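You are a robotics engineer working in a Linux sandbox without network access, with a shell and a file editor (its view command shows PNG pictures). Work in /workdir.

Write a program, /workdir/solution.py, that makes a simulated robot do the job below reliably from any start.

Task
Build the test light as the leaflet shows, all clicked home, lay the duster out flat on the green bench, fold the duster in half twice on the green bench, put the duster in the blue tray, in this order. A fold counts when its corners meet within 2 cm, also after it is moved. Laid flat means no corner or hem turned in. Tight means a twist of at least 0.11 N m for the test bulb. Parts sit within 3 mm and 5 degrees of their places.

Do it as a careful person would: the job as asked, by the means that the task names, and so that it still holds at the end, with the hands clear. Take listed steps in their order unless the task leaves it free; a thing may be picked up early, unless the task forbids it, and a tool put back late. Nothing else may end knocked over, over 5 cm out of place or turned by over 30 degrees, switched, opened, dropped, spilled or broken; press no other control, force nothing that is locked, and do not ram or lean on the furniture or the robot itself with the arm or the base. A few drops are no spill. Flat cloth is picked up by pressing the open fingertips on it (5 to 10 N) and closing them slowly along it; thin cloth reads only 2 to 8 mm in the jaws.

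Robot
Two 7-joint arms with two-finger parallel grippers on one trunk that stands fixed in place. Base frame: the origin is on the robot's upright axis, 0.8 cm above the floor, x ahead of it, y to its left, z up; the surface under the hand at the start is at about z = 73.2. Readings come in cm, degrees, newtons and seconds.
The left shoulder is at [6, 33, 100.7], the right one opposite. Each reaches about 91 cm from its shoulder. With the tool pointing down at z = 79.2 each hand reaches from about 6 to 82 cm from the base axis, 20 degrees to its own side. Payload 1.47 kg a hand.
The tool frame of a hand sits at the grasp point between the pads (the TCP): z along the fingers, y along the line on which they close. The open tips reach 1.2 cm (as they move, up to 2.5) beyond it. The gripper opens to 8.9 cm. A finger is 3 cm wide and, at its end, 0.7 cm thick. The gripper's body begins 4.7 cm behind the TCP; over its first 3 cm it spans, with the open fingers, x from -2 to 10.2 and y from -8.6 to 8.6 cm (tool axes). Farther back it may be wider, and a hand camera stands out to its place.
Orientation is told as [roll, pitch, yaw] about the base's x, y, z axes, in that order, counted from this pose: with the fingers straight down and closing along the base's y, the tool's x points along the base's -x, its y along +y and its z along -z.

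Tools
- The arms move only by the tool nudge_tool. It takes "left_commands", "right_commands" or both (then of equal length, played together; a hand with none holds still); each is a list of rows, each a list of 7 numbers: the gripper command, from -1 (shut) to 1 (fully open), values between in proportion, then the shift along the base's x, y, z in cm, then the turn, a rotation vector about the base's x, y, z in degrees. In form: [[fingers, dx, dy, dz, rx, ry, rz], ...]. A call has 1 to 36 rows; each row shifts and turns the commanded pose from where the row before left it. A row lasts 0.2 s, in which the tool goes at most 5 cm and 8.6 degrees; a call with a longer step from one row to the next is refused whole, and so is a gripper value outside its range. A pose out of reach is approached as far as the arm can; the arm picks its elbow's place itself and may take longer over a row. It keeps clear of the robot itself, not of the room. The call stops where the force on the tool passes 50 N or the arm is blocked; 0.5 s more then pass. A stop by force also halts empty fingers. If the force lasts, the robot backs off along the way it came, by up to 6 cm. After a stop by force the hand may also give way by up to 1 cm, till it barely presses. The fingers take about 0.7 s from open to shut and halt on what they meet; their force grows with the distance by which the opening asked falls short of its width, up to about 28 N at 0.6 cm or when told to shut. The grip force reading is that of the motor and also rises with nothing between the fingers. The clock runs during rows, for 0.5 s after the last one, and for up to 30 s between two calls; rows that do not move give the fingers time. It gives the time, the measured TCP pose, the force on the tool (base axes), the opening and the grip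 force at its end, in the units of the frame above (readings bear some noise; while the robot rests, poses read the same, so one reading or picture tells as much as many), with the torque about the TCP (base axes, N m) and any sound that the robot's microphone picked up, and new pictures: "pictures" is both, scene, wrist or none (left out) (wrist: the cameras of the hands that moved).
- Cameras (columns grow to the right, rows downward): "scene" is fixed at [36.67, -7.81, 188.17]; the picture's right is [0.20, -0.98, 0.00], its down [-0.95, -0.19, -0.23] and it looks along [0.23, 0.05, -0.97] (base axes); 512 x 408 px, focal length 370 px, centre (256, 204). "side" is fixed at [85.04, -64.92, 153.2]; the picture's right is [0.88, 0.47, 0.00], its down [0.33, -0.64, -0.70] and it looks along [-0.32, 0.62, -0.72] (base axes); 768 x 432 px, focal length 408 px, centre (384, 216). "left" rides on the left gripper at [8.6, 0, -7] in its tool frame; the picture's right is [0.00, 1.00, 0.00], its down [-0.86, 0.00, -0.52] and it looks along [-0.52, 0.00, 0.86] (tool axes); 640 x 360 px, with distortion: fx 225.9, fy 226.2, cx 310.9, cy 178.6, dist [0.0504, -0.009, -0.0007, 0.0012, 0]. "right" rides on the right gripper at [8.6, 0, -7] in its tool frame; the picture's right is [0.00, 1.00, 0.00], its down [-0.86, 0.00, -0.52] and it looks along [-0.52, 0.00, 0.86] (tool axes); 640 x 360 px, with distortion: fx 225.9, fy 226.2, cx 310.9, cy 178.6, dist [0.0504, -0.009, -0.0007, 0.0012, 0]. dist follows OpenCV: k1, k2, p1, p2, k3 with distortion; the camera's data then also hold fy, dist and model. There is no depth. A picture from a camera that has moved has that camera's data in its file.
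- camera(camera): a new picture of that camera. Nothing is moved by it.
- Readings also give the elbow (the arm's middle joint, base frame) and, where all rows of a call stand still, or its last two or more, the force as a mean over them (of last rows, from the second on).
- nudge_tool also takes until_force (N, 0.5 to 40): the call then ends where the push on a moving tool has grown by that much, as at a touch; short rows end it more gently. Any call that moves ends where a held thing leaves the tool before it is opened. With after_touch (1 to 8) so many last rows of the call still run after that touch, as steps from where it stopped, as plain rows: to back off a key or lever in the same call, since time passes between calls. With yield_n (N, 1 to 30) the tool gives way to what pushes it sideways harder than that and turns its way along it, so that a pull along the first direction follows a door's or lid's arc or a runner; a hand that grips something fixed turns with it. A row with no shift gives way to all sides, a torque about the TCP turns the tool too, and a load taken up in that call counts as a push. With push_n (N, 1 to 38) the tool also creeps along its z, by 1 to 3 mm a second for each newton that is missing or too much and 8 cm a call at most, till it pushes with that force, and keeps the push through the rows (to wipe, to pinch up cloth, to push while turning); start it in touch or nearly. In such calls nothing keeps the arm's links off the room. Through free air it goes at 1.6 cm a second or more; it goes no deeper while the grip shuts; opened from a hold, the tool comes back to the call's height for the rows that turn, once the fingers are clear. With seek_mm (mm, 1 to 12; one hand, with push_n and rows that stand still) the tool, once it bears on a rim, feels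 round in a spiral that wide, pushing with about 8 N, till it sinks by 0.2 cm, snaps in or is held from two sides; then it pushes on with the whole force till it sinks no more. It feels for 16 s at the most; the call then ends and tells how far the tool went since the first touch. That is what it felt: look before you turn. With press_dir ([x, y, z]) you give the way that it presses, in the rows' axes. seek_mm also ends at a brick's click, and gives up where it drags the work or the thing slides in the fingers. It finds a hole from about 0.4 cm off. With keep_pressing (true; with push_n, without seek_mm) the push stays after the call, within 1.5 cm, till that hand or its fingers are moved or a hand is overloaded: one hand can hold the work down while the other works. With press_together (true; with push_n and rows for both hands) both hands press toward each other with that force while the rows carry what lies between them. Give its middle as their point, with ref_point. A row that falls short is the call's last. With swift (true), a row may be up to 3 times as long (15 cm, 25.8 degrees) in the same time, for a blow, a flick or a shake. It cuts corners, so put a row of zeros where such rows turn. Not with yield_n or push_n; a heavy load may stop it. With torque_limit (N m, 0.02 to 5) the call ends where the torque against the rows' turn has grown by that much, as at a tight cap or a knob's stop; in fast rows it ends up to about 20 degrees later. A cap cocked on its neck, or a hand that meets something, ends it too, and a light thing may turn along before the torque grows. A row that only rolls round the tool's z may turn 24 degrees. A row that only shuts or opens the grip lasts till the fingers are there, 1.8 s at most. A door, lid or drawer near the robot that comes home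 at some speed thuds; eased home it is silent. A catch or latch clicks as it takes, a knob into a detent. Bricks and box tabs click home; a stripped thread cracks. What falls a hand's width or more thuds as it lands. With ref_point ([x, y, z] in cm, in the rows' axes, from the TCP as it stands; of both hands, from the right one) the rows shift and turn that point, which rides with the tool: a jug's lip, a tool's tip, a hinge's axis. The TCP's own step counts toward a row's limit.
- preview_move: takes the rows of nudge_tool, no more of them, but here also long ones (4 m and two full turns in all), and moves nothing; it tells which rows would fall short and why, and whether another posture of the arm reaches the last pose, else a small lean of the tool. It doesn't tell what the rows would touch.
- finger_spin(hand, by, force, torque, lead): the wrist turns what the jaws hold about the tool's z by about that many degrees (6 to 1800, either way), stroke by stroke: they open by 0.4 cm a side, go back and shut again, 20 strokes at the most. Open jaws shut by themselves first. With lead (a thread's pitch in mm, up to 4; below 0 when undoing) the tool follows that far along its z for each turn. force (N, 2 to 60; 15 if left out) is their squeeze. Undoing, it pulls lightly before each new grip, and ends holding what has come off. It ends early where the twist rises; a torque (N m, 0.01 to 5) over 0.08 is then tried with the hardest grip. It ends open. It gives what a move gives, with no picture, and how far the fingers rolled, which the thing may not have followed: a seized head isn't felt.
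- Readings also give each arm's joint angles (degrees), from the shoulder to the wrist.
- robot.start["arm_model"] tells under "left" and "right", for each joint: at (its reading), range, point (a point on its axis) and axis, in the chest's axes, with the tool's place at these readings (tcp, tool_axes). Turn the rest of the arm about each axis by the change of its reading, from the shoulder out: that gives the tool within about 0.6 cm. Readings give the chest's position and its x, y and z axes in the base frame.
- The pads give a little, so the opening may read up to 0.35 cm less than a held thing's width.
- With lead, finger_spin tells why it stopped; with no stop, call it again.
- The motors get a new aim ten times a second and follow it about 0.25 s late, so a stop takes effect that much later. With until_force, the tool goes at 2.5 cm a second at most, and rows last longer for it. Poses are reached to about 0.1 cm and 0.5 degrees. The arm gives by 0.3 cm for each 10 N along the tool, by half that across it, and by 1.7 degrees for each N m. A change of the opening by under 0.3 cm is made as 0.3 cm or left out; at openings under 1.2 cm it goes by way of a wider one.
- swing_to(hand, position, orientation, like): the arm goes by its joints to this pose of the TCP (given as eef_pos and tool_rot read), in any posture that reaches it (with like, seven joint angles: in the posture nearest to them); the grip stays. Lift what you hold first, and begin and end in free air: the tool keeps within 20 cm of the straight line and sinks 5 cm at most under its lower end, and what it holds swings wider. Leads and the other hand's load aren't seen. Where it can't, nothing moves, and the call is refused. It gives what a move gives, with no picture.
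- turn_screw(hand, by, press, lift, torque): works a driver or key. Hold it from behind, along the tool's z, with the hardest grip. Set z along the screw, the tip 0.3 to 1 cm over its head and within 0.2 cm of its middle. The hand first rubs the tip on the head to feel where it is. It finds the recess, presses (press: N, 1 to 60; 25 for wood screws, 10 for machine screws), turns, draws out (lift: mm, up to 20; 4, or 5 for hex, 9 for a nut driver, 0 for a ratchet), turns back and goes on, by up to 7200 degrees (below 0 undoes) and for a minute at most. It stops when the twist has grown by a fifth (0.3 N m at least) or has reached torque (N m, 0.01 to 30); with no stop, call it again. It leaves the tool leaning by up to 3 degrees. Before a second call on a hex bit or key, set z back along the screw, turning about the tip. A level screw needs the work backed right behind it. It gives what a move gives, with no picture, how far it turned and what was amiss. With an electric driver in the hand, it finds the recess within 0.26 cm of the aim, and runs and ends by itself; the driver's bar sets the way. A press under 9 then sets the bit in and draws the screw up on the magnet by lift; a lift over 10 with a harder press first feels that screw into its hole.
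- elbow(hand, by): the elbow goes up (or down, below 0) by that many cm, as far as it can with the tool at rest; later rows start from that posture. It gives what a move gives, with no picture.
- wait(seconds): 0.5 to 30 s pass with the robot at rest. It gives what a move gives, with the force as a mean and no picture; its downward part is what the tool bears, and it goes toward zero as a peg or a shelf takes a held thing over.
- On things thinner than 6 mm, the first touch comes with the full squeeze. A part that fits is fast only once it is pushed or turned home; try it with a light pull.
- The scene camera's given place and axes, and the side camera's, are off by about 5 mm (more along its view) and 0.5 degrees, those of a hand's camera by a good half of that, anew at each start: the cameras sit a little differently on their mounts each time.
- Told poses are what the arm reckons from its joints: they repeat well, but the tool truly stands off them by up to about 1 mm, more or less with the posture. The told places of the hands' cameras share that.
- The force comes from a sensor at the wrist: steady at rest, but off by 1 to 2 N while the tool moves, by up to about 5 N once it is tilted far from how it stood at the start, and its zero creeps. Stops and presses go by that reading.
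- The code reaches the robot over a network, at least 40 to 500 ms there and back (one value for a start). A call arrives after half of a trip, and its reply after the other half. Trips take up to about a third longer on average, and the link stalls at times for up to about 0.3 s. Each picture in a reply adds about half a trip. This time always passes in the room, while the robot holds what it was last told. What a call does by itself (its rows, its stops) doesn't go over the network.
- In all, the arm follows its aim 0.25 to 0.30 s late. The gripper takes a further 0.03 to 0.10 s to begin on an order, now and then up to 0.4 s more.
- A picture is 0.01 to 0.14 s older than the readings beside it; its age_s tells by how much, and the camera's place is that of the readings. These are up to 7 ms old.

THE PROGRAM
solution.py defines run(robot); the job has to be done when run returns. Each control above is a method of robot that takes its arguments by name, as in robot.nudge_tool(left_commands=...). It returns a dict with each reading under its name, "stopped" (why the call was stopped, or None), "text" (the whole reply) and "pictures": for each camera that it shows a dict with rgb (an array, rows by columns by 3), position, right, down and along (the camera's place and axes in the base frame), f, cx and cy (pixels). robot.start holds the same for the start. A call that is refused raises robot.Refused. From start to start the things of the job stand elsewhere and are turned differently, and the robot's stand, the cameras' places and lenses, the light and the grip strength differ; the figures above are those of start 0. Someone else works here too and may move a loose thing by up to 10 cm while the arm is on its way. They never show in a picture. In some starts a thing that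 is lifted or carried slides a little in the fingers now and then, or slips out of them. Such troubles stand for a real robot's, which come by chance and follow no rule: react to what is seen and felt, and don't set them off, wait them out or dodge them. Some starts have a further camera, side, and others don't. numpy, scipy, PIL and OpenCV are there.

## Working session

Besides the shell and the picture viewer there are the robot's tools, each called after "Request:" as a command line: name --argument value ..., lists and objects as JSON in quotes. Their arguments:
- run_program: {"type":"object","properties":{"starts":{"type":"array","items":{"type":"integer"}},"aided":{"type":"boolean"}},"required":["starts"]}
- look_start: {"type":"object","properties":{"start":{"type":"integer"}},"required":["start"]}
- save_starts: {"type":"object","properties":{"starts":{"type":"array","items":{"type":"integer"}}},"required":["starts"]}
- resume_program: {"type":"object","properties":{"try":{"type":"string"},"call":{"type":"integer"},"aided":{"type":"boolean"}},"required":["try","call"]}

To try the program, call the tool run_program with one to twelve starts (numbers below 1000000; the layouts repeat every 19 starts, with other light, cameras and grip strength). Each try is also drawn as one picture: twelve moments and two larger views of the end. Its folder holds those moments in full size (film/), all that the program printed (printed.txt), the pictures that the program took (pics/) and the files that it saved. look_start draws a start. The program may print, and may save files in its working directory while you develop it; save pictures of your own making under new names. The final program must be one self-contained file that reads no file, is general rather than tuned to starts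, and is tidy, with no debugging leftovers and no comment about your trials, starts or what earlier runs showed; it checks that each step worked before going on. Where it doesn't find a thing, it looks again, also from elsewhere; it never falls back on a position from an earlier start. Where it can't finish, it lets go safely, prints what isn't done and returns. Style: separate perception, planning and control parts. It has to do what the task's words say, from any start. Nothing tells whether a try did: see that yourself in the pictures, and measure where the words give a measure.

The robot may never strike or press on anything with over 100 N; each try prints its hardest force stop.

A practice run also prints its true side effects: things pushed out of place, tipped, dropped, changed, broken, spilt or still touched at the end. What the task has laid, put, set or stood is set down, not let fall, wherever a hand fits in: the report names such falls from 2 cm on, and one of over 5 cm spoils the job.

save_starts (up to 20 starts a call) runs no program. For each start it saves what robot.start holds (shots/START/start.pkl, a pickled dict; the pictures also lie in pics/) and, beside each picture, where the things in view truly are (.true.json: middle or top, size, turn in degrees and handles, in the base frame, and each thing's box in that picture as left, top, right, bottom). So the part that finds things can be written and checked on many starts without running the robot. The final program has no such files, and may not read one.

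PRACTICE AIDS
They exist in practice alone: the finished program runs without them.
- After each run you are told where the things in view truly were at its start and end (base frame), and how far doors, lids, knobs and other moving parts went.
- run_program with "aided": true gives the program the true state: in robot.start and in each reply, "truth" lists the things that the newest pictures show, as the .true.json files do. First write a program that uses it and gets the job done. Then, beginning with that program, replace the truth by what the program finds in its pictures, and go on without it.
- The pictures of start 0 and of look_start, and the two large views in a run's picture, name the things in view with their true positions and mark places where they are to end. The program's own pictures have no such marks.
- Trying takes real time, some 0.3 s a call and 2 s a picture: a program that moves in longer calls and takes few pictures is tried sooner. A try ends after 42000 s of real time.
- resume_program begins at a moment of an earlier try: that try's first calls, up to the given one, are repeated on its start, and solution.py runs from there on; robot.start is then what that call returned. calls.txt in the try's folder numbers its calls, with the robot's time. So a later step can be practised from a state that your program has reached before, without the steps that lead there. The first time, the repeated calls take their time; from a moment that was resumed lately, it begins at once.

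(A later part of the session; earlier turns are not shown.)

View /workdir/m.png

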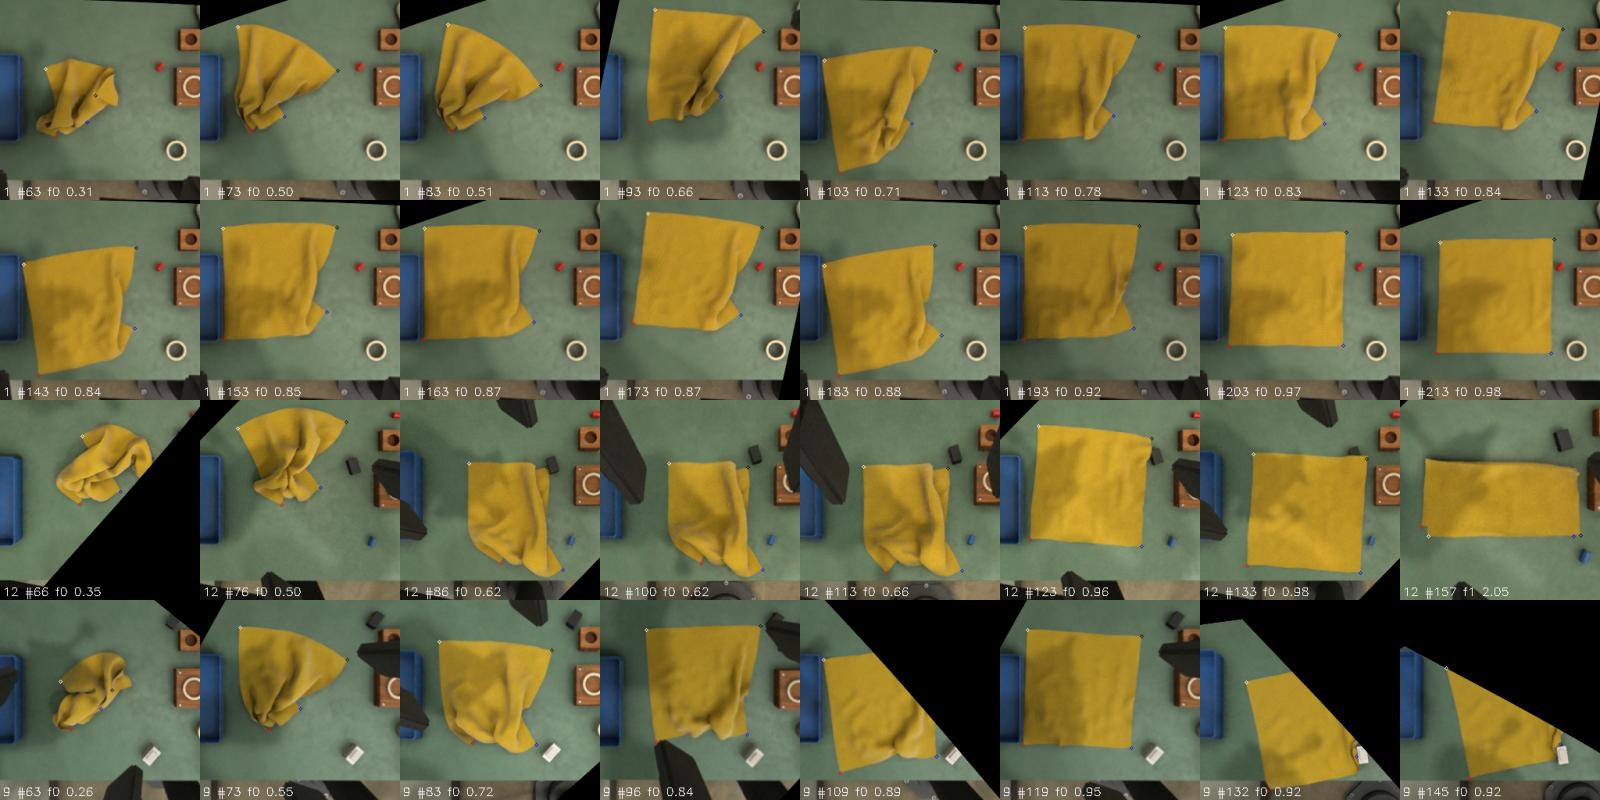

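```bash
cd /workdir; cat > /tmp/e.py <<'E'
import sys; sys.path.insert(0,'dev'); from ed import *
sub('60','''pressing with that push, and''','''pressing down with that push, and''')
sub('60','''options["push_n"] = max(1.0, *(push + hand.push_zero for hand in self.hands))''','''options.update(push_n=push, press_dir=[0, 0, -1])''')
block('60','''    @property
    def push_zero''','''    @property
    def twist''','')
sub('75',', press_dir=[0, 0, -1]','')
sub('80','''        hand.rest()
        hand.move(start, step=2.5)''','''        hand.move(start, step=2.5)''')
sub('80','''            hand.rest()
        self.check_unmoved''','''        self.check_unmoved''')
sub('80','''        if not duster.is_seen_in''','''        hand.rest()
        if not duster.is_seen_in''')
block('55','def plan_fold(','def folding_place','''def plan_lay(scene, space, hands, line, shares, along, width, way, starts):
    """The easiest way to pinch the duster on a line across it, lift it clear and draw it along as it sinks. Or None.

    Each hand pinches at its share of the line. `way` lists a run, a height and a backward lean for each station.
    The runs count from one of the `starts` along from the line, the first of which is liked best.
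    """
    runs, heights, leans = np.transpose(way)
    across, best = unit(line[0] - line[1]), None
    sides = [across] if len(hands) > 1 else [across, -across]
    for start in starts:
        swept = np.linspace(*line, 15)[:, None] + (start + np.arange(18)[:, None]) * along
        room = min(space.tree.query(at_height(swept, 0.5))[0].min(), swept[..., 0].min() - scene.low[0] - 1)
        if room < 0.3:
            continue
        stations, cost = [], abs(start - starts[0]) / 6 + max(2 - room, 0)
        for hand, share in zip(hands, shares):
            pinch = line[0] + (line[1] - line[0]) * share
            tips = at_height(pinch + np.outer([0, start / 3, *(start + runs)], along), [PRESS_HEIGHT, 11, *heights])
            poses, effort = cloth_poses(space, hand, tips, pinch_attitudes(*sides), width, np.outer([0, 0, *leans], -along))
            stations, cost = stations + [poses], cost + effort
        if cost < (best.cost if best else np.inf):
            best = Lay(hands, np.stack(stations, 1), along, width, cost)
    return best


def easiest(lays):
    return min(filter(None, lays), key=lambda lay: lay.cost, default=None)


def plan_first_fold(scene, space, hands, corners):
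    """Both hands lift the duster by its near or far hem, lay its lower half down and bring the hem back over that."""
    hang = DUSTER_SIDE - 2.9
    way = [(0, hang + 2.8, 0), (0, hang + 1.5, 0), (4, hang - 0.8, 0), (8, hang - 3.7, 0), (15.5, hang - 12.5, 0),
           (11.5, 8.5, 0), (7, 5, 0), (3, 2.2, 0), (3.4, 0.6, 0)]
    return easiest(plan_lay(scene, space, hands, held + 1.3 * unit(free - held), HEM_GRIPS, unit((free - held).sum(0)), 3.2, way,
                            (4, 1, 7, -2, 10, 13)) for held, free in (corners, corners[::-1]))


def plan_second_fold(scene, hand, corners):
    """One hand lifts the strip by its middle until both halves hang, and lays them down together."""
    line, hang = corners.mean(0), (DUSTER_SIDE - 6.5) / 2
    way = [(0, hang + 4, 0), (0, hang + 1.5, 0), (4, hang - 0.8, 0), (8, hang - 3.7, 8), (12, 3.5, 21), (15, 1.2, 30),
           (18.5, 6, 20)]
    return easiest(plan_lay(scene, scene.space(), (hand,), line, (0.41,), heading(bearing(line[0] - line[1]) + side), 6.5, way,
                            (-6, -3, -9, 0, -12, -15)) for side in (90, -90))


''')
sub('55','itertools.product((0, -3, -5, 3), (0, 1.5, -1.5))','itertools.product((0, -3, 3, 6), (0, 1.5, -1.5))')
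block('80','    def fold_first','    def stow','''    def fold_first(self, duster):
        """Folds the flat duster with both hands, or drags it toward its place if they can't do that where it is."""
        lay = plan_first_fold(self.scene, self.scene.space(), self.cell.hands, duster.corners())
        if not lay:
            goals = self.place + self.TUGS * DUSTER_SIDE / 2
            lags = [goal @ way - (duster.points @ way).max() for goal, way in zip(goals, self.TUGS)]
            return self.tug(duster, self.TUGS[np.argmax(lags)], goals[np.argmax(lags)])
        team = self.pinch(duster, lay, 6, (0.1, 1.2))
        self.draw_along(team, lay.stations[1:7])
        tips = np.array([apply(pose, UP * tip_reach(0))[:2] for pose in lay.stations[-1]])
        hem = self.find_hem(team, lay, tips)
        offsets = hem[0] + np.outer(HEM_GRIPS, hem[1] - hem[0]) + 2.1 * lay.along - tips
        *over, down = pose_of(at_height(offsets, 0)) @ lay.stations[7:]
        team.move(*over, down, step=2)
        self.folds, self.last_seen = [lay.along], hem.mean(0) + lay.along * DUSTER_SIDE / 4
        team.fingers(1.3, 2.5, 4, 5)
        team.move(raised(down, 3), opening=5, step=1.5)
        team.move(down, opening=1.3, step=1)
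        team.fingers(1.3, 1.3, 1.3, push=5)
        team.move(raised(down, 4), step=1.5)

    def find_hem(self, team, lay, tips):
        """The corners of the half that lies on the bench; they are near the places meant for the fingertips."""
        self.hand.rest()
        outline = Outline.find([hand.view() for hand in team.hands], "yellow", 0.15, tips.min(0) - 12, tips.max(0) + 12)
        corners = [outline and outline.corner_near(tip, unit(tip - tips.mean(0)) - lay.along) for tip in tips]
        if any(corner is None for corner in corners):
            raise Mishap("it doesn't lie as it should")
        return np.array(corners)

    def fold_second(self, duster):
        lay = plan_second_fold(self.scene, self.hand, duster.corners(duster.axes(self.folds[0])[1]))
        if not lay:
            raise Failure("there is no room for the second fold")
        team = self.pinch(duster, lay, 8, (0.1, 0.62))
        self.draw_along(team, lay.stations[1:-1])
        self.folds.append(lay.along)
        self.last_seen = lay.stations[-2, 0, :2, 3] - 6 * lay.along
        team.fingers(1.3, 2.2, 3, 3, 3, 3, shift=at_height(0.5 * lay.along, 0.3))
        team.move(lay.stations[-1], opening=3)

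    def draw_along(self, team, stations):
        """Lifts the duster and lays it down. It is swung along briskly as it lands, so that its lower end trails."""
        team.move(*stations[:3], step=2.5)
        team.move(*stations[3:5], step=4.99)
        team.move(*stations[5:], step=1.8)

''')
sub('80','(0, 0.3, -0.3, 0.55, -0.55)','(0, 0.55, -0.55, 0.3, -0.3)')
sub('30','''    def spans(''','''    def corner_near(self, place, direction):
        """The corner within 9 cm of the place that points in that direction, or None."""
        near = self.points[length(self.points - place) < 9]
        return near[np.argmax(near @ direction)] if len(near) else None

    def spans(''')
E
python /tmp/e.py; sed -n 10,20p src/10_models.py; grep -n "def pose_of" -A8 src/00_head.py; grep -n "def apply" -A4 src/00_head.py;  grep -n "def at_height" -A5 src/00_head.py; cat dev/fold0.py
```

```text
RIM_TOP = 2.8
USUAL_BENCH_HEIGHT = 74
BULB_PITCH = 0.36
TIGHT_TWIST = 0.11  # N m.
DUSTER_SIDE = 27.4
TOP_LAYER_GAIN = 1.1
TUG_OPENING = 1.5
PRESS_HEIGHT = 0.4  # From here the fingertips feel their way down onto the cloth.
TRAY_SIDE, TRAY_HEIGHT, TRAY_FLOOR = 20.0, 2.8, 0.4
CLUTTER_EDGE_HEIGHT, CLUTTER_HEIGHT = 3.6, 7
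LEAFLET_HEIGHT, LEAFLET_SLOPE = 28, 2.5
74:def pose_of(position=(0, 0, 0), rotation=np.eye(3)):
75-    position, rotation = np.asarray(position, float), np.asarray(rotation, float)
76-    pose = np.zeros(np.broadcast_shapes(position.shape[:-1], rotation.shape[:-2]) + (4, 4))
77-    pose[..., :3, :3], pose[..., :3, 3], pose[..., 3, 3] = rotation, position, 1
78-    return pose
79-
80-
81-def inverse(pose):
82-    return np.linalg.inv(pose)
85:def apply(pose, points):
86-    return np.asarray(points, float) @ pose[:3, :3].T + pose[:3, 3]
87-
88-
89-def shifted(pose, offset):
61:def at_height(xy, z):
62-    xy = np.asarray(xy, float)[..., :2]
63-    return np.concatenate([xy, np.zeros_like(xy[..., :1]) + np.asarray(z)[..., None]], -1)
64-
65-
66-def turn(vector):
import sys; sys.path.insert(0,'dev'); from fake import *
def rect(c,a,b,yaw):
    P=grid(c-25,c+25,.125); return Outline(P,np.all(np.abs((P-c)@turn(UP*yaw)[:2,:2])<[a/2,b/2],-1),np.ones(P.shape[:2],bool))
def show(l): return 'NONE' if not l else '%d%s c%.1f'%(bearing(l.along),[int(180.5-tilt_of(p)) for p in l.stations[0]],l.cost)
def setup(k):
    R=Fake(k); C=Workcell(Link(R)); F=true_frame(shot_truth(k))
    for h in C.hands: h.frame=F; h.is_calibrated=True; h.view=lambda:None
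    S=C.scene=Scene.__new__(Scene); S.low=np.array([-23,-60.]); S.high=np.array([47,68.]); S.poses={p:TIGHT_BULB if p is BULB else p.seat for p in KIT}; S.tray=pose_of([-3,55.5,0])
    S.clutter=skin([slab(4.4,4.4,0,4)+[12.3,5.3,0],np.r_[box((24,-20,0),(34,26,7)),box((31,-20,7),(34,26,27))]],.9)
    return C,S
for k in map(int,sys.argv[1:]):
    C,S=setup(k)
    t=time.time(); c=folding_place(S,C.hands); out=[k,'%.0fs'%(time.time()-t),c]; sp=S.space()
    for yaw in (0,8,-8):
        d=rect(c,27.4,27.4,yaw); l1=plan_first_fold(S,sp,C.hands,d.corners()); out+=['|',show(l1)]
        if not l1: continue
        d=rect(l1.stations[-2,:,:2,3].mean(0)-6*l1.along,13.6,27.4,yaw); l2=plan_fold(S,sp,(C.left,),d.corners(d.axes(l1.along)[1]),(.41,),6.5); out+=[show(l2)]
        if not l2: continue
        d=rect(l2.stations[-2,:,:2,3].mean(0)-6*l2.along,13.6,13.6,yaw); out+=[show(plan_stow(S,C.left,d,[l1.along,l2.along]))]
    print(*out,flush=True)
```

```bash
cd /workdir; cat > /tmp/e.py <<'E'
import sys; sys.path.insert(0,'dev'); from ed import *
sub('10','TOP_LAYER_GAIN = 1.1\n','')
sub('55','HEM_GRIPS','(0.1, 0.9)')
block('80','        tips = np.array([apply(pose, UP * tip_reach(0))','        team.move(*over','''        first, last = (lay.stations[[0, -1]] @ [0, 0, tip_reach(0), 1])[..., :2]
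        held = duster.corners()[int(lay.along[0] < 0)] + last - first - 0.8 * lay.along
        hem = self.find_hem(team, held, lay.along)
        *over, down = pose_of(at_height(hem - held, 0)) @ lay.stations[7:]
''')
block('80','    def find_hem','        if any(corner is None','''    def find_hem(self, team, expected, along):
        """The corners of the half that lies on the bench."""
        self.hand.rest()
        outline = Outline.find([hand.view() for hand in team.hands], "yellow", 0.15, expected.min(0) - 12, expected.max(0) + 12)
        corners = [outline and outline.corner_near(place, unit(place - expected.mean(0)) - along) for place in expected]
''')
sub('/workdir/dev/fold0.py',"rect(l1.stations[-2,:,:2,3].mean(0)-6*l1.along,13.6,27.4,yaw); l2=plan_fold(S,sp,(C.left,),d.corners(d.axes(l1.along)[1]),(.41,),6.5)","rect(l1.stations[-1,:,:2,3].mean(0)+4.7*l1.along,13.6,27.4,yaw); out+=[int(d.middle[0])]; l2=plan_second_fold(S,C.left,d.corners(d.axes(l1.along)[1]))")
E
python /tmp/e.py; cat > dev/x1.py <<'E'
LIMIT[0]=1200
def shot(f,tag,z=8):
    L=f.cell.link; F=f.hand.frame; c=np.mean([h.pose[:3,3] for h in f.lay.hands],0)-[0,0,z]; ims=[]
    for cam in ('side','left'):
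        try: p=L.call('camera',camera=cam)['pictures'][cam]
        except Mishap: ims.append(np.zeros((200,200,3),np.uint8)); continue
        v=View(p,inverse(F)@View.told_pose(p)); n=140 if cam=='side' else 330
        ims.append(cv2.resize(cv2.getRectSubPix(v.rgb[...,::-1].copy(),(n,n),tuple(v.project(c)) if cam=='side' else (311,170)),(200,200),interpolation=cv2.INTER_AREA))
    cv2.imwrite('shot%03d_%s.png'%(_N[0],tag),np.hstack(ims))
def rel(f,tag):
    lay=f.lay; c=np.mean([apply(h.pose,[0,0,2.45]) for h in lay.hands],0); C=corners(f.hand.frame); a=lay.along
    log(' ',tag,'#%d'%_N[0],'along',*((C-c)[:,:2]@a).round(1),'across',*((C-c)[:,:2]@[-a[1],a[0]]).round(1),'z',*C[:,2].round(1))
class Done(Exception): pass
_p=Folder.pinch
def pinch(f,d,lay,*a): f.lay=lay; t=_p(f,d,lay,*a); rel(f,'pinched'); return t
Folder.pinch=pinch
after(Folder,'draw_along',lambda f,x,*a:(shot(f,'laid',4),rel(f,'laid')))
def hemlog(f,x,t,e,a):
    C=corners(f.hand.frame)[:,:2]; log('  hem off',(x-e).round(1).tolist(),'err',[(p-C[np.argmin(length(C-p))]).round(1).tolist() for p in x])
after(Folder,'find_hem',hemlog)
STOP=9
_l=Folder.look
def look(f):
    d=_l(f)
    if len(f.folds)>=STOP or f.folds and not is_folded(d,f.folds): raise Done
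    return d
Folder.look=look
RESUME=None
def run(robot):
    try:
        if robot.start['clock']>1:
            n=len(open('calls.txt').read().split('\n')) if 0 else None
            c=load_state(robot,'/workdir/runs/'+RESUME[start_id()]+'.state'); f=Folder.__new__(Folder); f.cell,f.scene,f.hand=c,c.scene,c.left; f.__dict__.update(c.folder)
            f.finish()
        else: c=Workcell(Link(robot)); c.find_bench(); c.use(c.right); Folder(c).finish()
    except Done: pass
    except Exception as e: log('EXC',traceback.format_exc()[-600:])
E
./build.sh dev/trace.py dev/x1.py;  export OMP_NUM_THREADS=1 OPENBLAS_NUM_THREADS=1; (python dev/fold0.py 0 1 2 3 4 5 6 7 8 9 > /tmp/a.txt 2>&1 & python dev/fold0.py 10 11 12 13 14 15 16 17 18 > /tmp/b.txt 2>&1; wait); cat /tmp/a.txt /tmp/b.txt | sed 's/\[0, 0\]//g; s/\[0\]//g' | cut -c1-200
```

```text
0 1s [-3.5  27.25] | 0 c0.3 -3 -90 c0.5 0 c0.0 | 7 c0.5 -3 98 c0.5 0 c0.1 | -7 c0.1 -3 -98 c0.0 0 c0.1
1 19s [-3.5  27.25] | 0[0, 28] c9.3 -9 90 c2.5 0 c0.4 | 7[0, 21] c10.4 -9 -81 c2.2 0 c0.6 | -7[0, 28] c8.4 -6 -98 c1.8 0 c0.3
2 0s [-3.5  27.25] | 0 c1.0 -3 -90 c0.5 0 c0.0 | 7 c1.8 -3 98 c0.5 0 c0.1 | -7 c0.6 -3 -98 c0.0 0 c0.1
3 16s [-3.5  27.25] | 0 c3.5 -9 -90 c0.0 0 c0.6 | 7 c4.1 -9 -81 c0.0 0 c0.8 | -7 c3.5 -9 -98 c0.0 0 c0.8
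4 0s [-3.5  27.25] | 180 c0.0 -3 90 c0.5 180 c0.0 | -172 c0.5 -3 98 c0.5 180 c0.1 | 172 c0.0 -3 81 c0.5 180 c0.1
5 1s [-3.5  27.25] | 180 c0.4 -3 90 c0.5 180 c0.0 | -172 c0.7 -3 98 c0.5 180 c0.1 | 172 c0.2 -3 81 c0.5 180 c0.1
6 0s [-3.5  27.25] | 180 c0.7 -3 90 c0.5 180 c0.0 | 7 c1.3 -3 98 c0.5 0 c0.2 | 172 c0.2 -3 81 c0.5 180 c0.1
7 1s [-3.5  27.25] | 180 c1.4 0 90 c0.5 180 c1.2 | -172 c2.1 0 -81 c0.5 180 c1.3 | 172 c0.9 0 81 c0.5 180 c1.3
8 1s [-3.5  27.25] | 0 c1.1 -3 -90 c0.5 0 c0.0 | 7 c1.7 -3 98 c0.5 0 c0.1 | 172 c0.7 -3 81 c0.5 180 c0.1
9 1s [-3.5  27.25] | 0 c0.6 -3 -90 c0.5 0 c0.0 | 7 c0.9 -6 -81 c0.5 0 c0.1 | -7 c0.5 -3 -98 c0.0 0 c0.1
10 1s [-3.5  27.25] | 0 c0.0 -3 -90 c0.5 0 c0.0 | 7 c0.4 -3 98 c0.5 0 c0.1 | -7 c0.0 -3 -98 c0.0 0 c0.1
11 0s [-3.5  27.25] | 180 c0.0 -3 90 c0.5 180 c0.0 | 7 c0.2 -3 98 c0.5 0 c0.1 | 172 c0.0 -3 81 c0.5 180 c0.1
12 1s [-3.5  27.25] | 180 c1.0 -3 90 c0.6 180 c0.8 | -172 c1.8 0 -81 c0.5 180 c1.0 | 172 c0.5 -3 -98 c0.5 180 c1.0
13 3s [-3.5  27.25] | 0 c1.8 -6 -90 c0.0 0 c0.0 | 7 c2.8 -3 98 c0.5 0 c0.1 | -7 c1.3 -6 -98 c0.0 0 c0.1
14 0s [-3.5  27.25] | 180 c0.0 -3 90 c0.5 180 c0.0 | -172 c0.0 -3 98 c0.5 180 c0.1 | 172 c0.0 -3 81 c0.5 180 c0.1
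15 1s [-3.5  27.25] | 0 c0.5 -3 -90 c0.5 0 c0.0 | 7 c0.8 -6 -81 c0.5 0 c0.1 | -7 c0.4 -3 -98 c0.0 0 c0.1
16 18s [-3.5  27.25] | 0[21, 0] c9.5 -3 -90 c1.3 0 c0.1 | NONE | -7[14, 0] c7.1 -6 -98 c2.1 0 c0.6
17 1s [-3.5  27.25] | 0 c0.2 -3 -90 c0.5 0 c0.0 | 7 c0.4 -3 98 c0.5 0 c0.1 | -7 c0.0 -3 -98 c0.0 0 c0.1
18 0s [-3.5  27.25] | 0 c0.0 -3 -90 c0.5 0 c0.0 | 7 c0.0 -3 98 c0.5 0 c0.1 | -7 c0.0 -3 -98 c0.0 0 c0.1
```

Request:
run_program --starts '[1,7,10,11,14,17]' --aided true

```text
start 1: the program ran to its end; ended at 324 s after 144 calls; force stops 0; side effects: none; picture: runs/073_start1/film.png
truly, at the start (base frame, cm): skirt ring middle [32.5, 29.6, 75.0], turned 155.0 degrees; bulb holder middle [39.8, 10.4, 76.1], turned 42.0 degrees; test bulb middle [64.1, 24.6, 75.9], turned -124.0 degrees; switch module middle [37.6, 18.4, 75.2], turned -50.0 degrees; fuse bridge middle [62.9, 5.2, 74.8], turned -92.0 degrees; pilot neon middle [51.8, 34.4, 74.8], turned 148.0 degrees; probe terminal middle [70.4, 7.7, 74.8], turned -98.0 degrees; duster middle [41.4, 54.1, 75.7], its own corners [[33.3, 58.2, 74.1], [37.4, 51.0, 74.2], [43.9, 49.3, 77.6], [49.5, 61.7, 74.3]], 31% lying open; green bench top [61.6, 4.1, 74.1], turned -86.0 degrees; blue tray top [41.5, 76.4, 74.5], turned -86.0 degrees; solder reel middle [49.0, -8.8, 78.4], turned -86.0 degrees; folded beige shorts middle [45.9, -11.6, 76.5], turned -85.0 degrees; folded beige shorts middle [44.2, -13.2, 74.8], turned -87.0 degrees; red tape middle [43.1, -17.7, 78.2], turned -86.0 degrees; dish middle [67.9, -13.5, 75.2], turned -86.0 degrees; blue tray middle [41.5, 76.4, 75.5], turned -86.0 degrees
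truly, at the end (base frame, cm): skirt ring middle [32.5, 29.6, 75.0], turned 155.0 degrees; bulb holder middle [39.8, 10.4, 76.1], turned 42.0 degrees; test bulb middle [64.1, 24.6, 75.9], turned -124.0 degrees; switch module middle [37.6, 18.4, 75.2], turned -50.0 degrees; fuse bridge middle [62.9, 5.2, 74.8], turned -92.0 degrees; pilot neon middle [52.0, 31.7, 74.8], turned 92.0 degrees; probe terminal middle [70.4, 7.7, 74.8], turned -98.0 degrees; duster middle [42.6, 49.0, 74.4], its own corners [[32.6, 61.8, 74.6], [43.2, 63.6, 74.1], [38.3, 37.4, 75.0], [33.5, 34.8, 74.1]], 63% lying open; green bench top [61.6, 4.1, 74.1], turned -86.0 degrees; blue tray top [41.5, 76.4, 74.5], turned -86.0 degrees; red tape middle [43.1, -17.7, 78.2], turned -86.0 degrees; solder reel middle [49.0, -8.8, 78.4], turned -86.0 degrees; folded beige shorts middle [45.9, -11.6, 76.5], turned -85.0 degrees; folded beige shorts middle [44.2, -13.2, 74.8], turned -87.0 degrees; dish middle [67.9, -13.5, 75.2], turned -86.0 degrees; grey shorts middle [54.0, -53.0, 77.4], its own corners (two of the hem, then the upper outer ends) [[49.4, -52.2, 74.2], [51.2, -65.1, 74.2], [61.6, -64.3, 74.6], [63.1, -49.3, 74.3]], the middle of its top edge [56.5, -60.4, 74.2], 18% lying open

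start 7: the program ran to its end; ended at 332 s after 172 calls; force stops 0; side effects: none; picture: runs/073_start7/film.png
truly, at the start (base frame, cm): skirt ring middle [37.2, 1.5, 74.5], turned 119.0 degrees; bulb holder middle [36.5, -6.6, 75.6], turned 66.0 degrees; test bulb middle [56.5, -0.3, 75.5], turned -125.0 degrees; switch module middle [43.1, -7.6, 74.8], turned 42.0 degrees; fuse bridge middle [68.3, -15.0, 74.3], turned 59.0 degrees; pilot neon middle [60.3, -22.5, 74.3], turned -152.0 degrees; probe terminal middle [60.8, -13.8, 74.3], turned -110.0 degrees; duster middle [45.6, 19.7, 75.5], its own corners [[35.0, 22.8, 73.7], [42.5, 15.8, 73.7], [50.0, 7.5, 74.9], [48.8, 27.8, 73.8]], 32% lying open; green bench top [67.4, -26.0, 73.6], turned -79.0 degrees; blue tray top [39.1, 43.4, 74.0], turned -79.0 degrees; solder reel middle [56.4, -40.3, 77.9], turned -79.0 degrees; folded beige shorts middle [53.7, -43.4, 76.0], turned -78.0 degrees; folded beige shorts middle [52.1, -45.2, 74.4], turned -81.0 degrees; red tape middle [51.6, -49.8, 77.8], turned -79.0 degrees; dish middle [75.7, -42.7, 74.7], turned -79.0 degrees; blue tray middle [39.1, 43.4, 75.0], turned -79.0 degrees
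truly, at the end (base frame, cm): skirt ring middle [37.2, 1.5, 74.5], turned 119.0 degrees; bulb holder middle [36.5, -6.6, 75.6], turned 66.0 degrees; test bulb middle [56.5, -0.3, 75.5], turned -125.0 degrees; switch module middle [43.1, -7.6, 74.8], turned 42.0 degrees; fuse bridge middle [68.3, -15.0, 74.3], turned 59.0 degrees; pilot neon middle [60.3, -22.5, 74.3], turned -152.0 degrees; probe terminal middle [60.8, -13.8, 74.3], turned -110.0 degrees; duster middle [40.6, 41.2, 75.0], its own corners [[43.5, 50.4, 74.6], [44.4, 47.8, 74.1], [43.4, 47.2, 74.1], [43.8, 48.6, 74.6]], 21% lying open; green bench top [67.4, -26.0, 73.6], turned -79.0 degrees; blue tray top [39.0, 43.4, 74.0], turned -79.0 degrees; blue tray middle [39.0, 43.4, 75.0], turned -79.0 degrees; red tape middle [51.6, -49.8, 77.8], turned -79.0 degrees; folded beige shorts middle [53.7, -43.4, 76.0], turned -78.0 degrees; solder reel middle [56.4, -40.3, 77.9], turned -79.0 degrees; folded beige shorts middle [52.1, -45.2, 74.4], turned -81.0 degrees; dish middle [75.7, -42.7, 74.7], turned -79.0 degrees

start 10: the program ran to its end; ended at 300 s after 145 calls; force stops 0; side effects: none; picture: runs/073_start10/film.png
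truly, at the start (base frame, cm): skirt ring middle [42.9, -14.4, 73.9], turned -165.0 degrees; bulb holder middle [73.3, -5.7, 75.0], turned 55.0 degrees; test bulb middle [46.6, 0.5, 75.0], turned 160.0 degrees; switch module middle [69.5, -13.2, 74.2], turned 115.0 degrees; fuse bridge middle [62.4, 3.1, 73.7], turned 36.0 degrees; pilot neon middle [49.5, -9.0, 73.7], turned 156.0 degrees; probe terminal middle [60.5, -23.7, 73.7], turned 92.0 degrees; duster middle [54.9, 20.9, 74.7], its own corners [[49.1, 29.4, 73.1], [50.1, 19.6, 73.2], [55.7, 14.1, 75.4], [60.2, 25.5, 73.1]], 30% lying open; green bench top [65.2, -29.4, 73.0], turned -98.0 degrees; blue tray top [61.2, 45.5, 73.4], turned -98.0 degrees; solder reel middle [50.1, -39.3, 77.4], turned -98.0 degrees; folded beige shorts middle [46.5, -41.3, 75.4], turned -97.0 degrees; folded beige shorts middle [44.5, -42.5, 73.8], turned -100.0 degrees; leaflet middle [89.4, -8.0, 86.3], turned -93.0 degrees; red tape middle [42.4, -46.7, 77.2], turned -98.0 degrees; dish middle [67.5, -47.9, 74.1], turned -98.0 degrees
truly, at the end (base frame, cm): skirt ring middle [42.9, -14.4, 73.9], turned -165.0 degrees; bulb holder middle [73.3, -5.7, 75.0], turned 55.0 degrees; test bulb middle [48.0, -0.8, 75.0], turned -66.0 degrees; switch module middle [69.5, -13.2, 74.2], turned 115.0 degrees; fuse bridge middle [62.7, 1.8, 73.7], turned 9.0 degrees; pilot neon middle [49.5, -9.0, 73.7], turned 156.0 degrees; probe terminal middle [60.5, -23.7, 73.7], turned 92.0 degrees; duster middle [52.1, 19.5, 73.6], its own corners [[43.8, 15.3, 73.6], [46.6, 13.6, 73.9], [45.6, 12.2, 73.1], [46.9, 13.4, 73.1]], 27% lying open; green bench top [65.2, -29.4, 73.0], turned -98.0 degrees; blue tray top [61.2, 45.5, 73.4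], turned -98.0 degrees; red tape middle [42.4, -46.7, 77.2], turned -98.0 degrees; folded beige shorts middle [46.5, -41.3, 75.4], turned -97.0 degrees; solder reel middle [50.1, -39.3, 77.4], turned -98.0 degrees; folded beige shorts middle [44.5, -42.5, 73.8], turned -100.0 degrees; blue tray middle [61.2, 45.5, 74.4], turned -98.0 degrees; dish middle [67.5, -47.9, 74.1], turned -98.0 degrees

start 11: the program ran to its end; ended at 336 s after 198 calls; force stops 0; side effects: none; picture: runs/073_start11/film.png
truly, at the start (base frame, cm): skirt ring middle [35.9, -21.2, 75.3], turned 96.0 degrees; bulb holder middle [44.4, -2.1, 76.4], turned -153.0 degrees; test bulb middle [34.5, -3.5, 76.4], turned 70.0 degrees; switch module middle [68.8, -32.8, 75.6], turned 175.0 degrees; fuse bridge middle [61.7, -29.8, 75.1], turned 31.0 degrees; pilot neon middle [65.5, -24.1, 75.1], turned 109.0 degrees; probe terminal middle [40.8, -16.2, 75.1], turned 130.0 degrees; duster middle [57.9, 16.5, 75.9], its own corners [[50.1, 24.4, 75.3], [51.9, 14.6, 74.6], [54.8, 2.4, 76.8], [66.1, 21.0, 74.5]], 36% lying open; green bench top [59.5, -35.9, 74.4], turned -101.0 degrees; blue tray top [59.2, 39.1, 74.8], turned -101.0 degrees; solder reel middle [43.9, -45.1, 78.8], turned -101.0 degrees; folded beige shorts middle [40.2, -46.9, 76.8], turned -100.0 degrees; folded beige shorts middle [38.0, -48.0, 75.2], turned -103.0 degrees; red tape middle [35.8, -52.1, 78.6], turned -101.0 degrees
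truly, at the end (base frame, cm): skirt ring middle [35.9, -21.2, 75.3], turned 96.0 degrees; bulb holder middle [44.4, -2.1, 76.4], turned -153.0 degrees; test bulb middle [34.5, -3.5, 76.4], turned 70.0 degrees; switch module middle [68.8, -32.8, 75.6], turned 175.0 degrees; fuse bridge middle [61.7, -29.8, 75.1], turned 31.0 degrees; pilot neon middle [65.5, -24.1, 75.1], turned 109.0 degrees; probe terminal middle [40.8, -16.2, 75.1], turned 130.0 degrees; duster middle [46.9, 13.3, 75.0], its own corners [[53.5, 7.9, 74.5], [49.3, 5.0, 74.6], [53.5, 5.8, 74.5], [53.0, 6.2, 75.2]], 26% lying open; green bench top [59.5, -35.9, 74.4], turned -101.0 degrees; blue tray top [59.2, 39.1, 74.8], turned -101.0 degrees; red tape middle [35.8, -52.1, 78.6], turned -101.0 degrees; solder reel middle [43.9, -45.1, 78.8], turned -101.0 degrees; folded beige shorts middle [40.2, -46.9, 76.8], turned -100.0 degrees; folded beige shorts middle [38.0, -48.0, 75.2], turned -103.0 degrees; dish middle [60.8, -54.6, 75.5], turned -101.0 degrees; blue tray middle [59.2, 39.1, 75.8], turned -101.0 degrees

start 14: the program ran to its end; ended at 368 s after 188 calls; force stops 0; side effects: none; picture: runs/073_start14/film.png
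truly, at the start (base frame, cm): skirt ring middle [37.0, -24.7, 75.6], turned 80.0 degrees; bulb holder middle [64.5, -8.6, 76.7], turned -143.0 degrees; test bulb middle [70.1, -20.8, 76.6], turned 147.0 degrees; switch module middle [44.7, -21.5, 75.9], turned -136.0 degrees; fuse bridge middle [71.9, -13.7, 75.4], turned -174.0 degrees; pilot neon middle [58.8, -35.2, 75.4], turned -47.0 degrees; probe terminal middle [67.3, -30.9, 75.4], turned -88.0 degrees; duster middle [55.6, 7.5, 76.3], its own corners [[47.0, 13.5, 74.8], [50.4, 4.1, 74.8], [54.2, -4.2, 76.1], [63.9, 14.2, 74.8]], 32% lying open; green bench top [65.5, -41.6, 74.7], turned -94.0 degrees; blue tray top [55.8, 32.8, 75.1], turned -94.0 degrees; solder reel middle [51.2, -52.6, 79.1], turned -94.0 degrees; folded beige shorts middle [47.7, -55.0, 77.2], turned -93.0 degrees; folded beige shorts middle [45.8, -56.3, 75.5], turned -95.0 degrees; red tape middle [44.1, -60.6, 78.9], turned -94.0 degrees; dish middle [69.2, -59.9, 75.8], turned -94.0 degrees; blue tray middle [55.8, 32.8, 76.1], turned -94.0 degrees
truly, at the end (base frame, cm): skirt ring middle [37.0, -24.7, 75.6], turned 80.0 degrees; bulb holder middle [64.5, -8.6, 76.7], turned -143.0 degrees; test bulb middle [70.1, -20.8, 76.6], turned 147.0 degrees; switch module middle [44.7, -21.5, 75.9], turned -136.0 degrees; fuse bridge middle [71.9, -13.7, 75.4], turned -174.0 degrees; pilot neon middle [58.8, -35.2, 75.4], turned -47.0 degrees; probe terminal middle [67.3, -30.9, 75.4], turned -88.0 degrees; duster middle [55.4, 33.9, 75.7], its own corners [[50.3, 28.9, 75.2], [48.6, 28.1, 75.3], [48.5, 26.9, 75.2], [49.1, 29.0, 75.2]], 25% lying open; green bench top [65.5, -41.6, 74.7], turned -94.0 degrees; blue tray top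 [55.8, 32.8, 75.1], turned -94.0 degrees; blue tray middle [55.8, 32.8, 76.1], turned -94.0 degrees; red tape middle [44.1, -60.6, 78.9], turned -94.0 degrees; folded beige shorts middle [47.7, -55.0, 77.2], turned -93.0 degrees; folded beige shorts middle [45.8, -56.3, 75.5], turned -95.0 degrees; solder reel middle [51.2, -52.6, 79.1], turned -94.0 degrees
The duster: there is no room to drag it; looking again.

start 17: the program ran to its end; ended at 434 s after 213 calls; force stops 0; side effects: none; picture: runs/073_start17/film.png
truly, at the start (base frame, cm): skirt ring middle [47.5, -20.7, 75.0], turned -105.0 degrees; bulb holder middle [44.0, -10.1, 76.1], turned 86.0 degrees; test bulb middle [66.4, -5.6, 78.0], turned -78.0 degrees; switch module middle [49.1, -14.3, 75.2], turned -2.0 degrees; fuse bridge middle [70.8, 1.2, 74.8], turned 74.0 degrees; pilot neon middle [49.3, -0.8, 74.8], turned -160.0 degrees; probe terminal middle [47.4, -4.8, 74.8], turned -27.0 degrees; duster middle [58.9, 19.4, 75.6], its own corners [[50.6, 23.6, 74.1], [56.0, 15.1, 74.2], [63.3, 19.4, 76.8], [64.8, 29.7, 74.2]], 29% lying open; green bench top [72.4, -30.2, 74.1], turned -90.0 degrees; blue tray top [57.7, 43.3, 74.5], turned -90.0 degrees; solder reel middle [58.9, -42.2, 78.4], turned -90.0 degrees; folded beige shorts middle [55.6, -44.7, 76.5], turned -89.0 degrees; folded beige shorts middle [53.8, -46.2, 74.8], turned -92.0 degrees; red tape middle [52.4, -50.7, 78.2], turned -90.0 degrees; blue tray middle [57.7, 43.3, 75.5], turned -90.0 degrees
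truly, at the end (base frame, cm): skirt ring middle [47.5, -20.7, 75.0], turned -105.0 degrees; bulb holder middle [44.0, -10.1, 76.1], turned 86.0 degrees; test bulb middle [66.4, -5.6, 78.0], turned -78.0 degrees; switch module middle [49.1, -14.3, 75.2], turned -2.0 degrees; fuse bridge middle [71.5, 0.7, 74.8], turned 74.0 degrees; pilot neon middle [50.4, -4.0, 74.8], turned 110.0 degrees; probe terminal middle [47.4, -4.8, 74.8], turned -27.0 degrees; duster middle [59.0, 44.4, 74.9], its own corners [[52.1, 38.4, 74.6], [52.4, 38.1, 74.7], [53.0, 36.9, 74.5], [53.1, 38.5, 74.6]], 26% lying open; green bench top [72.4, -30.2, 74.1], turned -90.0 degrees; blue tray top [57.7, 43.3, 74.5], turned -90.0 degrees; blue tray middle [57.7, 43.3, 75.5], turned -90.0 degrees; red tape middle [52.4, -50.7, 78.2], turned -90.0 degrees; folded beige shorts middle [55.6, -44.7, 76.5], turned -89.0 degrees; folded beige shorts middle [53.8, -46.2, 74.8], turned -92.0 degrees; solder reel middle [58.9, -42.2, 78.4], turned -90.0 degrees
The duster: there is no room to drag it; looking again.
```

```bash
cd /workdir; cat > cl.sh <<'E'
#!/bin/bash
# cloth log digest: cl.sh RUN [pattern]
for d in /workdir/runs/$1*; do echo "== $(basename $d) $(grep ' f0 ' $d/log.txt | awk '{printf "%s ",substr($6,3)} END {print $4}')"; sed -n '/ look /,$p; /pinch #/,$p' $d/log.txt | uniq | grep -v ' f0 ' | grep -E "${2:-.}" | cut -c6-175 | sed "s/  */ /g; s/[][,'()]//g"; done
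E
chmod +x cl.sh; ./cl.sh 073; cat > dev/shots.py <<'E'
import sys,glob,cv2,numpy as np,os
rows=[]
for a in sys.argv[1:]:
  for r in sorted(glob.glob(f'/workdir/runs/{a}*')):
    fs=sorted(glob.glob(r+'/top*.png')+glob.glob(r+'/shot*.png'),key=os.path.getmtime); i=[j for j,f in enumerate(fs) if 'shot' in f]
    fs=fs[max(i[0]-1,0):] if i else fs[-8:]
    ims=[cv2.imread(f) for f in fs]; ims=[m if len(m)==200 else cv2.resize(m,(200,200),interpolation=cv2.INTER_AREA) for m in ims]
    if ims: rows.append(np.hstack(ims)[:,:2000])
w=max(r.shape[1] for r in rows); cv2.imwrite('/workdir/m.png',np.vstack([np.pad(r,((0,0),(0,w-r.shape[1]),(0,0))) for r in rows]))
E
python dev/shots.py 073
```

```text
== 073_start1 31 50 61 83 91 95 97 #117
 pinch #125 l 0.25 r 0.32
 lay  1. -0. 87 0 87 14 c9.0
 pinched #125 along 24.5 -0.1 -1.8 24.1 across 12.6 12.2 -13.4 -14.5 z 0.0 0.0 1.5 0.2
 laid #130 along -10.4 -0.8 -1.7 -12.4 across 14.4 11.4 -14.0 -12.3 z 0.5 11.1 12.2 0.0
 hem off 3.6 1.6 2.4 1.9 err 0.0 -0.1 0.3 0.1
look 1 #144 f1 10.76 v31 0 a1.24 -4.4 27.8  5.2 15.6 26.9 3.6 -8.6 12.9 2.1 14.4 -3.6 -11.7 -8.5 -14.1
== 073_start10 30 49 92 91 97 #101
 pinch #109 l 0.23 r 0.23
 lay 1. 0.1 95 0 95 0 c0.7
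 pinched #109 along -1.2 0.3 24.1 23.9 across 13.4 -12.8 -13.9 13.5 z 0.1 1.1 0.1 0.3
 laid #114 along -1.1 0.1 -10.8 -13.2 across 13.4 -12.7 -15.4 11.8 z 12.0 13.0 0.1 0.1
 hem off 1.5 -1.8 3.6 -1.2 err 0.0 -0.2 0.5 0.3
look 10 #128 f1 1.51 v29 1 a0.95 -7. 27. 13.5 12.8 27. 27.9 -7.2 13.5 -6.1 -13.3 -7.1 -13.6 -5.7 13.7
 pinch #134 l 0.31
 lay -0.1 1.  7 0 c0.5
 pinched #134 along 10.3 -9.6 -10.4 10.6 across 6.3 5.2 6.2 5.0 z 0.2 0.4 0.1 0.1
 laid #139 along -9.1 -10.3 -11.9 -10.8 across 7.2 4.0 5.4 4.0 z 0.6 1.2 0.1 0.1
look 10 #145 f2 3.67 v31 0 a1.05 -8. 27.6 13.4 12.   7.8 14.5 -7.4 -4.8 -4.4 -6.2 -5.3 -7.7 -4.1 -6.4
== 073_start11 36 46 55 73 85 91 95 93 98 #147
 pinch #155 l 0.22 r 0.22
 lay -1. -0.1 98 0 98 0 c0.9
 pinched #155 along -0.4 24.6 24.8 -0.3 across -13.5 -13.5 13.8 13.2 z -0.0 0.1 -0.0 0.2
 laid #160 along -0.3 -13.1 -12.0 -0.3 across -13.7 -12.9 14.2 13.3 z 12.1 -0.0 -0.0 12.1
 hem off -1.1 -0.7 -2.0 -0.9 err -0.1 -0.1 -0.1 0.3
look 11 #174 f1 0.81 v37 1 a0.97 -9.7 28.4 13.3 13.  27.2 27.7 -6.9 -13.6 -6.8 -13.6 -7.0 13.7 -6.5 13.0
 pinch #180 l 0.81
 pinch #184 l 0.3
 lay -0.1 1.  7 0 c1.0
 pinched #184 along 11.2 11.4 -11.0 -10.3 across -4.7 -4.5 -5.2 -4.8 z -0.0 -0.0 -0.0 0.1
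 laid #189 along -8.9 -12.1 -11.0 -10.7 across -5.7 -1.7 -5.8 -5.3 z -0.0 0.1 -0.0 0.7
look 11 #198 f2 5.10 v40 0 a1.01 -9.6 26.8 13.4 4.6 12.5 14.9 -7.2 4.4 -3.2 7.6 -7.3 6.5 -6.8 6.1
== 073_start14 32 53 78 78 86 88 97 #123
PRINT #84 The duster: there is no room to drag it; looking again.
 pinch #131 l 0.24 r 0.24
 lay  1. -0. 87 0 87 0 c0.1
 pinched #131 along -0.3 -1.1 24.6 24.1 across 13.4 -13.1 -14.0 13.2 z 0.1 -0.0 -0.0 0.3
 laid #136 along -0.4 -0.8 -11.9 -12.7 across 13.7 -13.5 -14.4 12.9 z 12.0 11.9 -0.0 -0.0
 hem off 1.5 -0.6 2.5 -0.9 err 0.2 -0.2 0.2 0.4
look 14 #153 f1 0.32 v36 1 a0.99 -5. 24.1 13.1 13.1 27.4 27.8 -6.8 13.8 -7.1 -13.5 -7.1 -13.6 -6.6 13.9
 pinch #159 l 0.29
 lay 0. 1. -1 0 c0.5
 pinched #159 along 10.5 -10.8 -11.5 10.7 across 6.0 5.6 5.6 5.8 z -0.0 0.1 -0.0 -0.0
 laid #164 along -10.0 -11.1 -12.5 -10.6 across 5.9 5.4 5.5 5.3 z -0.0 0.4 -0.0 -0.0
look 14 #170 f2 2.62 v38 1 a1.05 -5.1 24.9 13.6 13.  14.4 14.1 -6.9 -5.2 -6.5 -6.4 -6.3 -7.8 -6.2 -5.8
 pinch #176 l 1.15
 pinch #180 l 0.48
 lay  1. -0. -92 0 c0.0
 pinched #180 along -7.5 -6.9 -6.7 -6.5 across -3.8 -4.6 -6.1 -4.2 z -0.0 0.2 -0.0 -0.0
look 14 #188 f2 2.69 v40 0 a0.94 -2.8 56.1 13.5 11.6  3.6 13.7 -4.6 -5.6 -6.2 -6.6 -6.1 -7.8 -5.8 -5.6
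== 073_start17 29 46 66 89 94 96 97 97 97 #148
PRINT #130 The duster: there is no room to drag it; looking again.
 pinch #156 l 0.2 r 0.2
 lay  1. -0.1 87 0 87 0 c0.2
 pinched #156 along -0.6 -0.3 24.3 23.6 across 13.7 -13.5 -13.3 13.8 z 0.2 0.1 0.2 0.2
 laid #161 along -0.6 -0.3 -12.2 -12.8 across 13.8 -13.4 -14.1 13.0 z 12.1 11.9 0.1 0.1
 hem off 1.9 -0.8 1.8 -0.5 err 0.1 -0.1 0.1 0.3
look 17 #175 f1 0.17 v39 1 a0.99 -6.1 26.3 13.4 13.1 27.4 27.7 -7.0 13.4 -6.5 -13.6 -6.4 -13.7 -6.9 13.4
 pinch #181 l 0.24
 lay 0.1 1.  -5 0 c0.5
 pinched #181 along 10.3 -10.7 -11.6 10.4 across 6.3 5.3 4.9 6.2 z 0.2 0.2 0.1 0.1
 laid #186 along -9.8 -10.7 -12.0 -10.5 across 6.1 5.4 5.4 5.5 z 0.1 0.4 0.1 0.2
look 17 #195 f2 2.26 v42 1 a1.04 -6.1 27.1 13.2 13.3 14.4 14.  -7.1 -5.1 -6.4 -6.2 -6.3 -7.2 -6.4 -5.7
 pinch #201 l 0.88
 pinch #205 l 0.65
 lay  1. -0. -96 0 c0.1
 pinched #205 along -6.4 -6.2 -5.9 -5.8 across -3.2 -3.5 -4.9 -3.6 z 0.1 0.3 0.1 0.2
look 17 #213 f2 1.75 v44 1 a1.03 -1.2 56.  13.1 13.4 15. 13.9 -6.7 -6.1 -6.3 -6.4 -5.7 -7.6 -5.7 -6.0
== 073_start7 32 47 74 80 92 97 #109
 pinch #117 l 0.23 r 0.23
 lay -1. 0.2 81 0 81 0 c3.4
 pinched #117 along 25.0 24.0 -0.4 -0.4 across -13.4 13.3 13.7 -13.4 z 0.1 0.4 0.1 0.2
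 laid #122 along -12.8 -11.5 -0.4 -0.3 across -13.9 13.2 13.7 -13.5 z 0.2 0.1 11.9 12.1
 hem off -1.4 0.4 -3.0 1.0 err -0.2 -0.2 -0.3 0.1
look 7 #137 f1 0.77 v30 1 a0.99  4. 29.6 13.4 13.3 27.4 27.7 -7.0 -13.9 -6.8 13.5 -6.4 13.6 -6.3 -13.6
 pinch #143 l 0.41
 lay -0.2 -1.  -14 0 c0.0
 pinched #143 along -12.0 10.7 10.5 -10.9 across 5.0 5.8 5.6 4.4 z 0.2 0.1 0.2 0.2
 laid #148 along -12.6 -10.6 -10.1 -11.1 across 5.5 5.7 5.9 5.2 z 0.4 0.1 0.1 0.5
look 7 #154 f2 2.55 v32 1 a1.04  3.3 25.9 13. 13.6 14.7 13.7 -6.7 -7.4 -6.9 -5.4 -7.2 -5.0 -6.5 -6.1
 pinch #160 l 0.96
 pinch #164 l 0.64
 lay -1. 0. -101 0 c1.2
 pinched #164 along -7.4 -8.6 -8.8 -7.1 across -5.7 -2.8 -2.2 -3.7 z 0.2 0.2 0.2 0.4
look 7 #172 f2 3.24 v34 0 a0.80 -0.9 52.4 11.7 8.5 15.3 11.9 -4.5 -8.4 -4.8 -5.7 -3.7 -5.4 -4.4 -6.6
```

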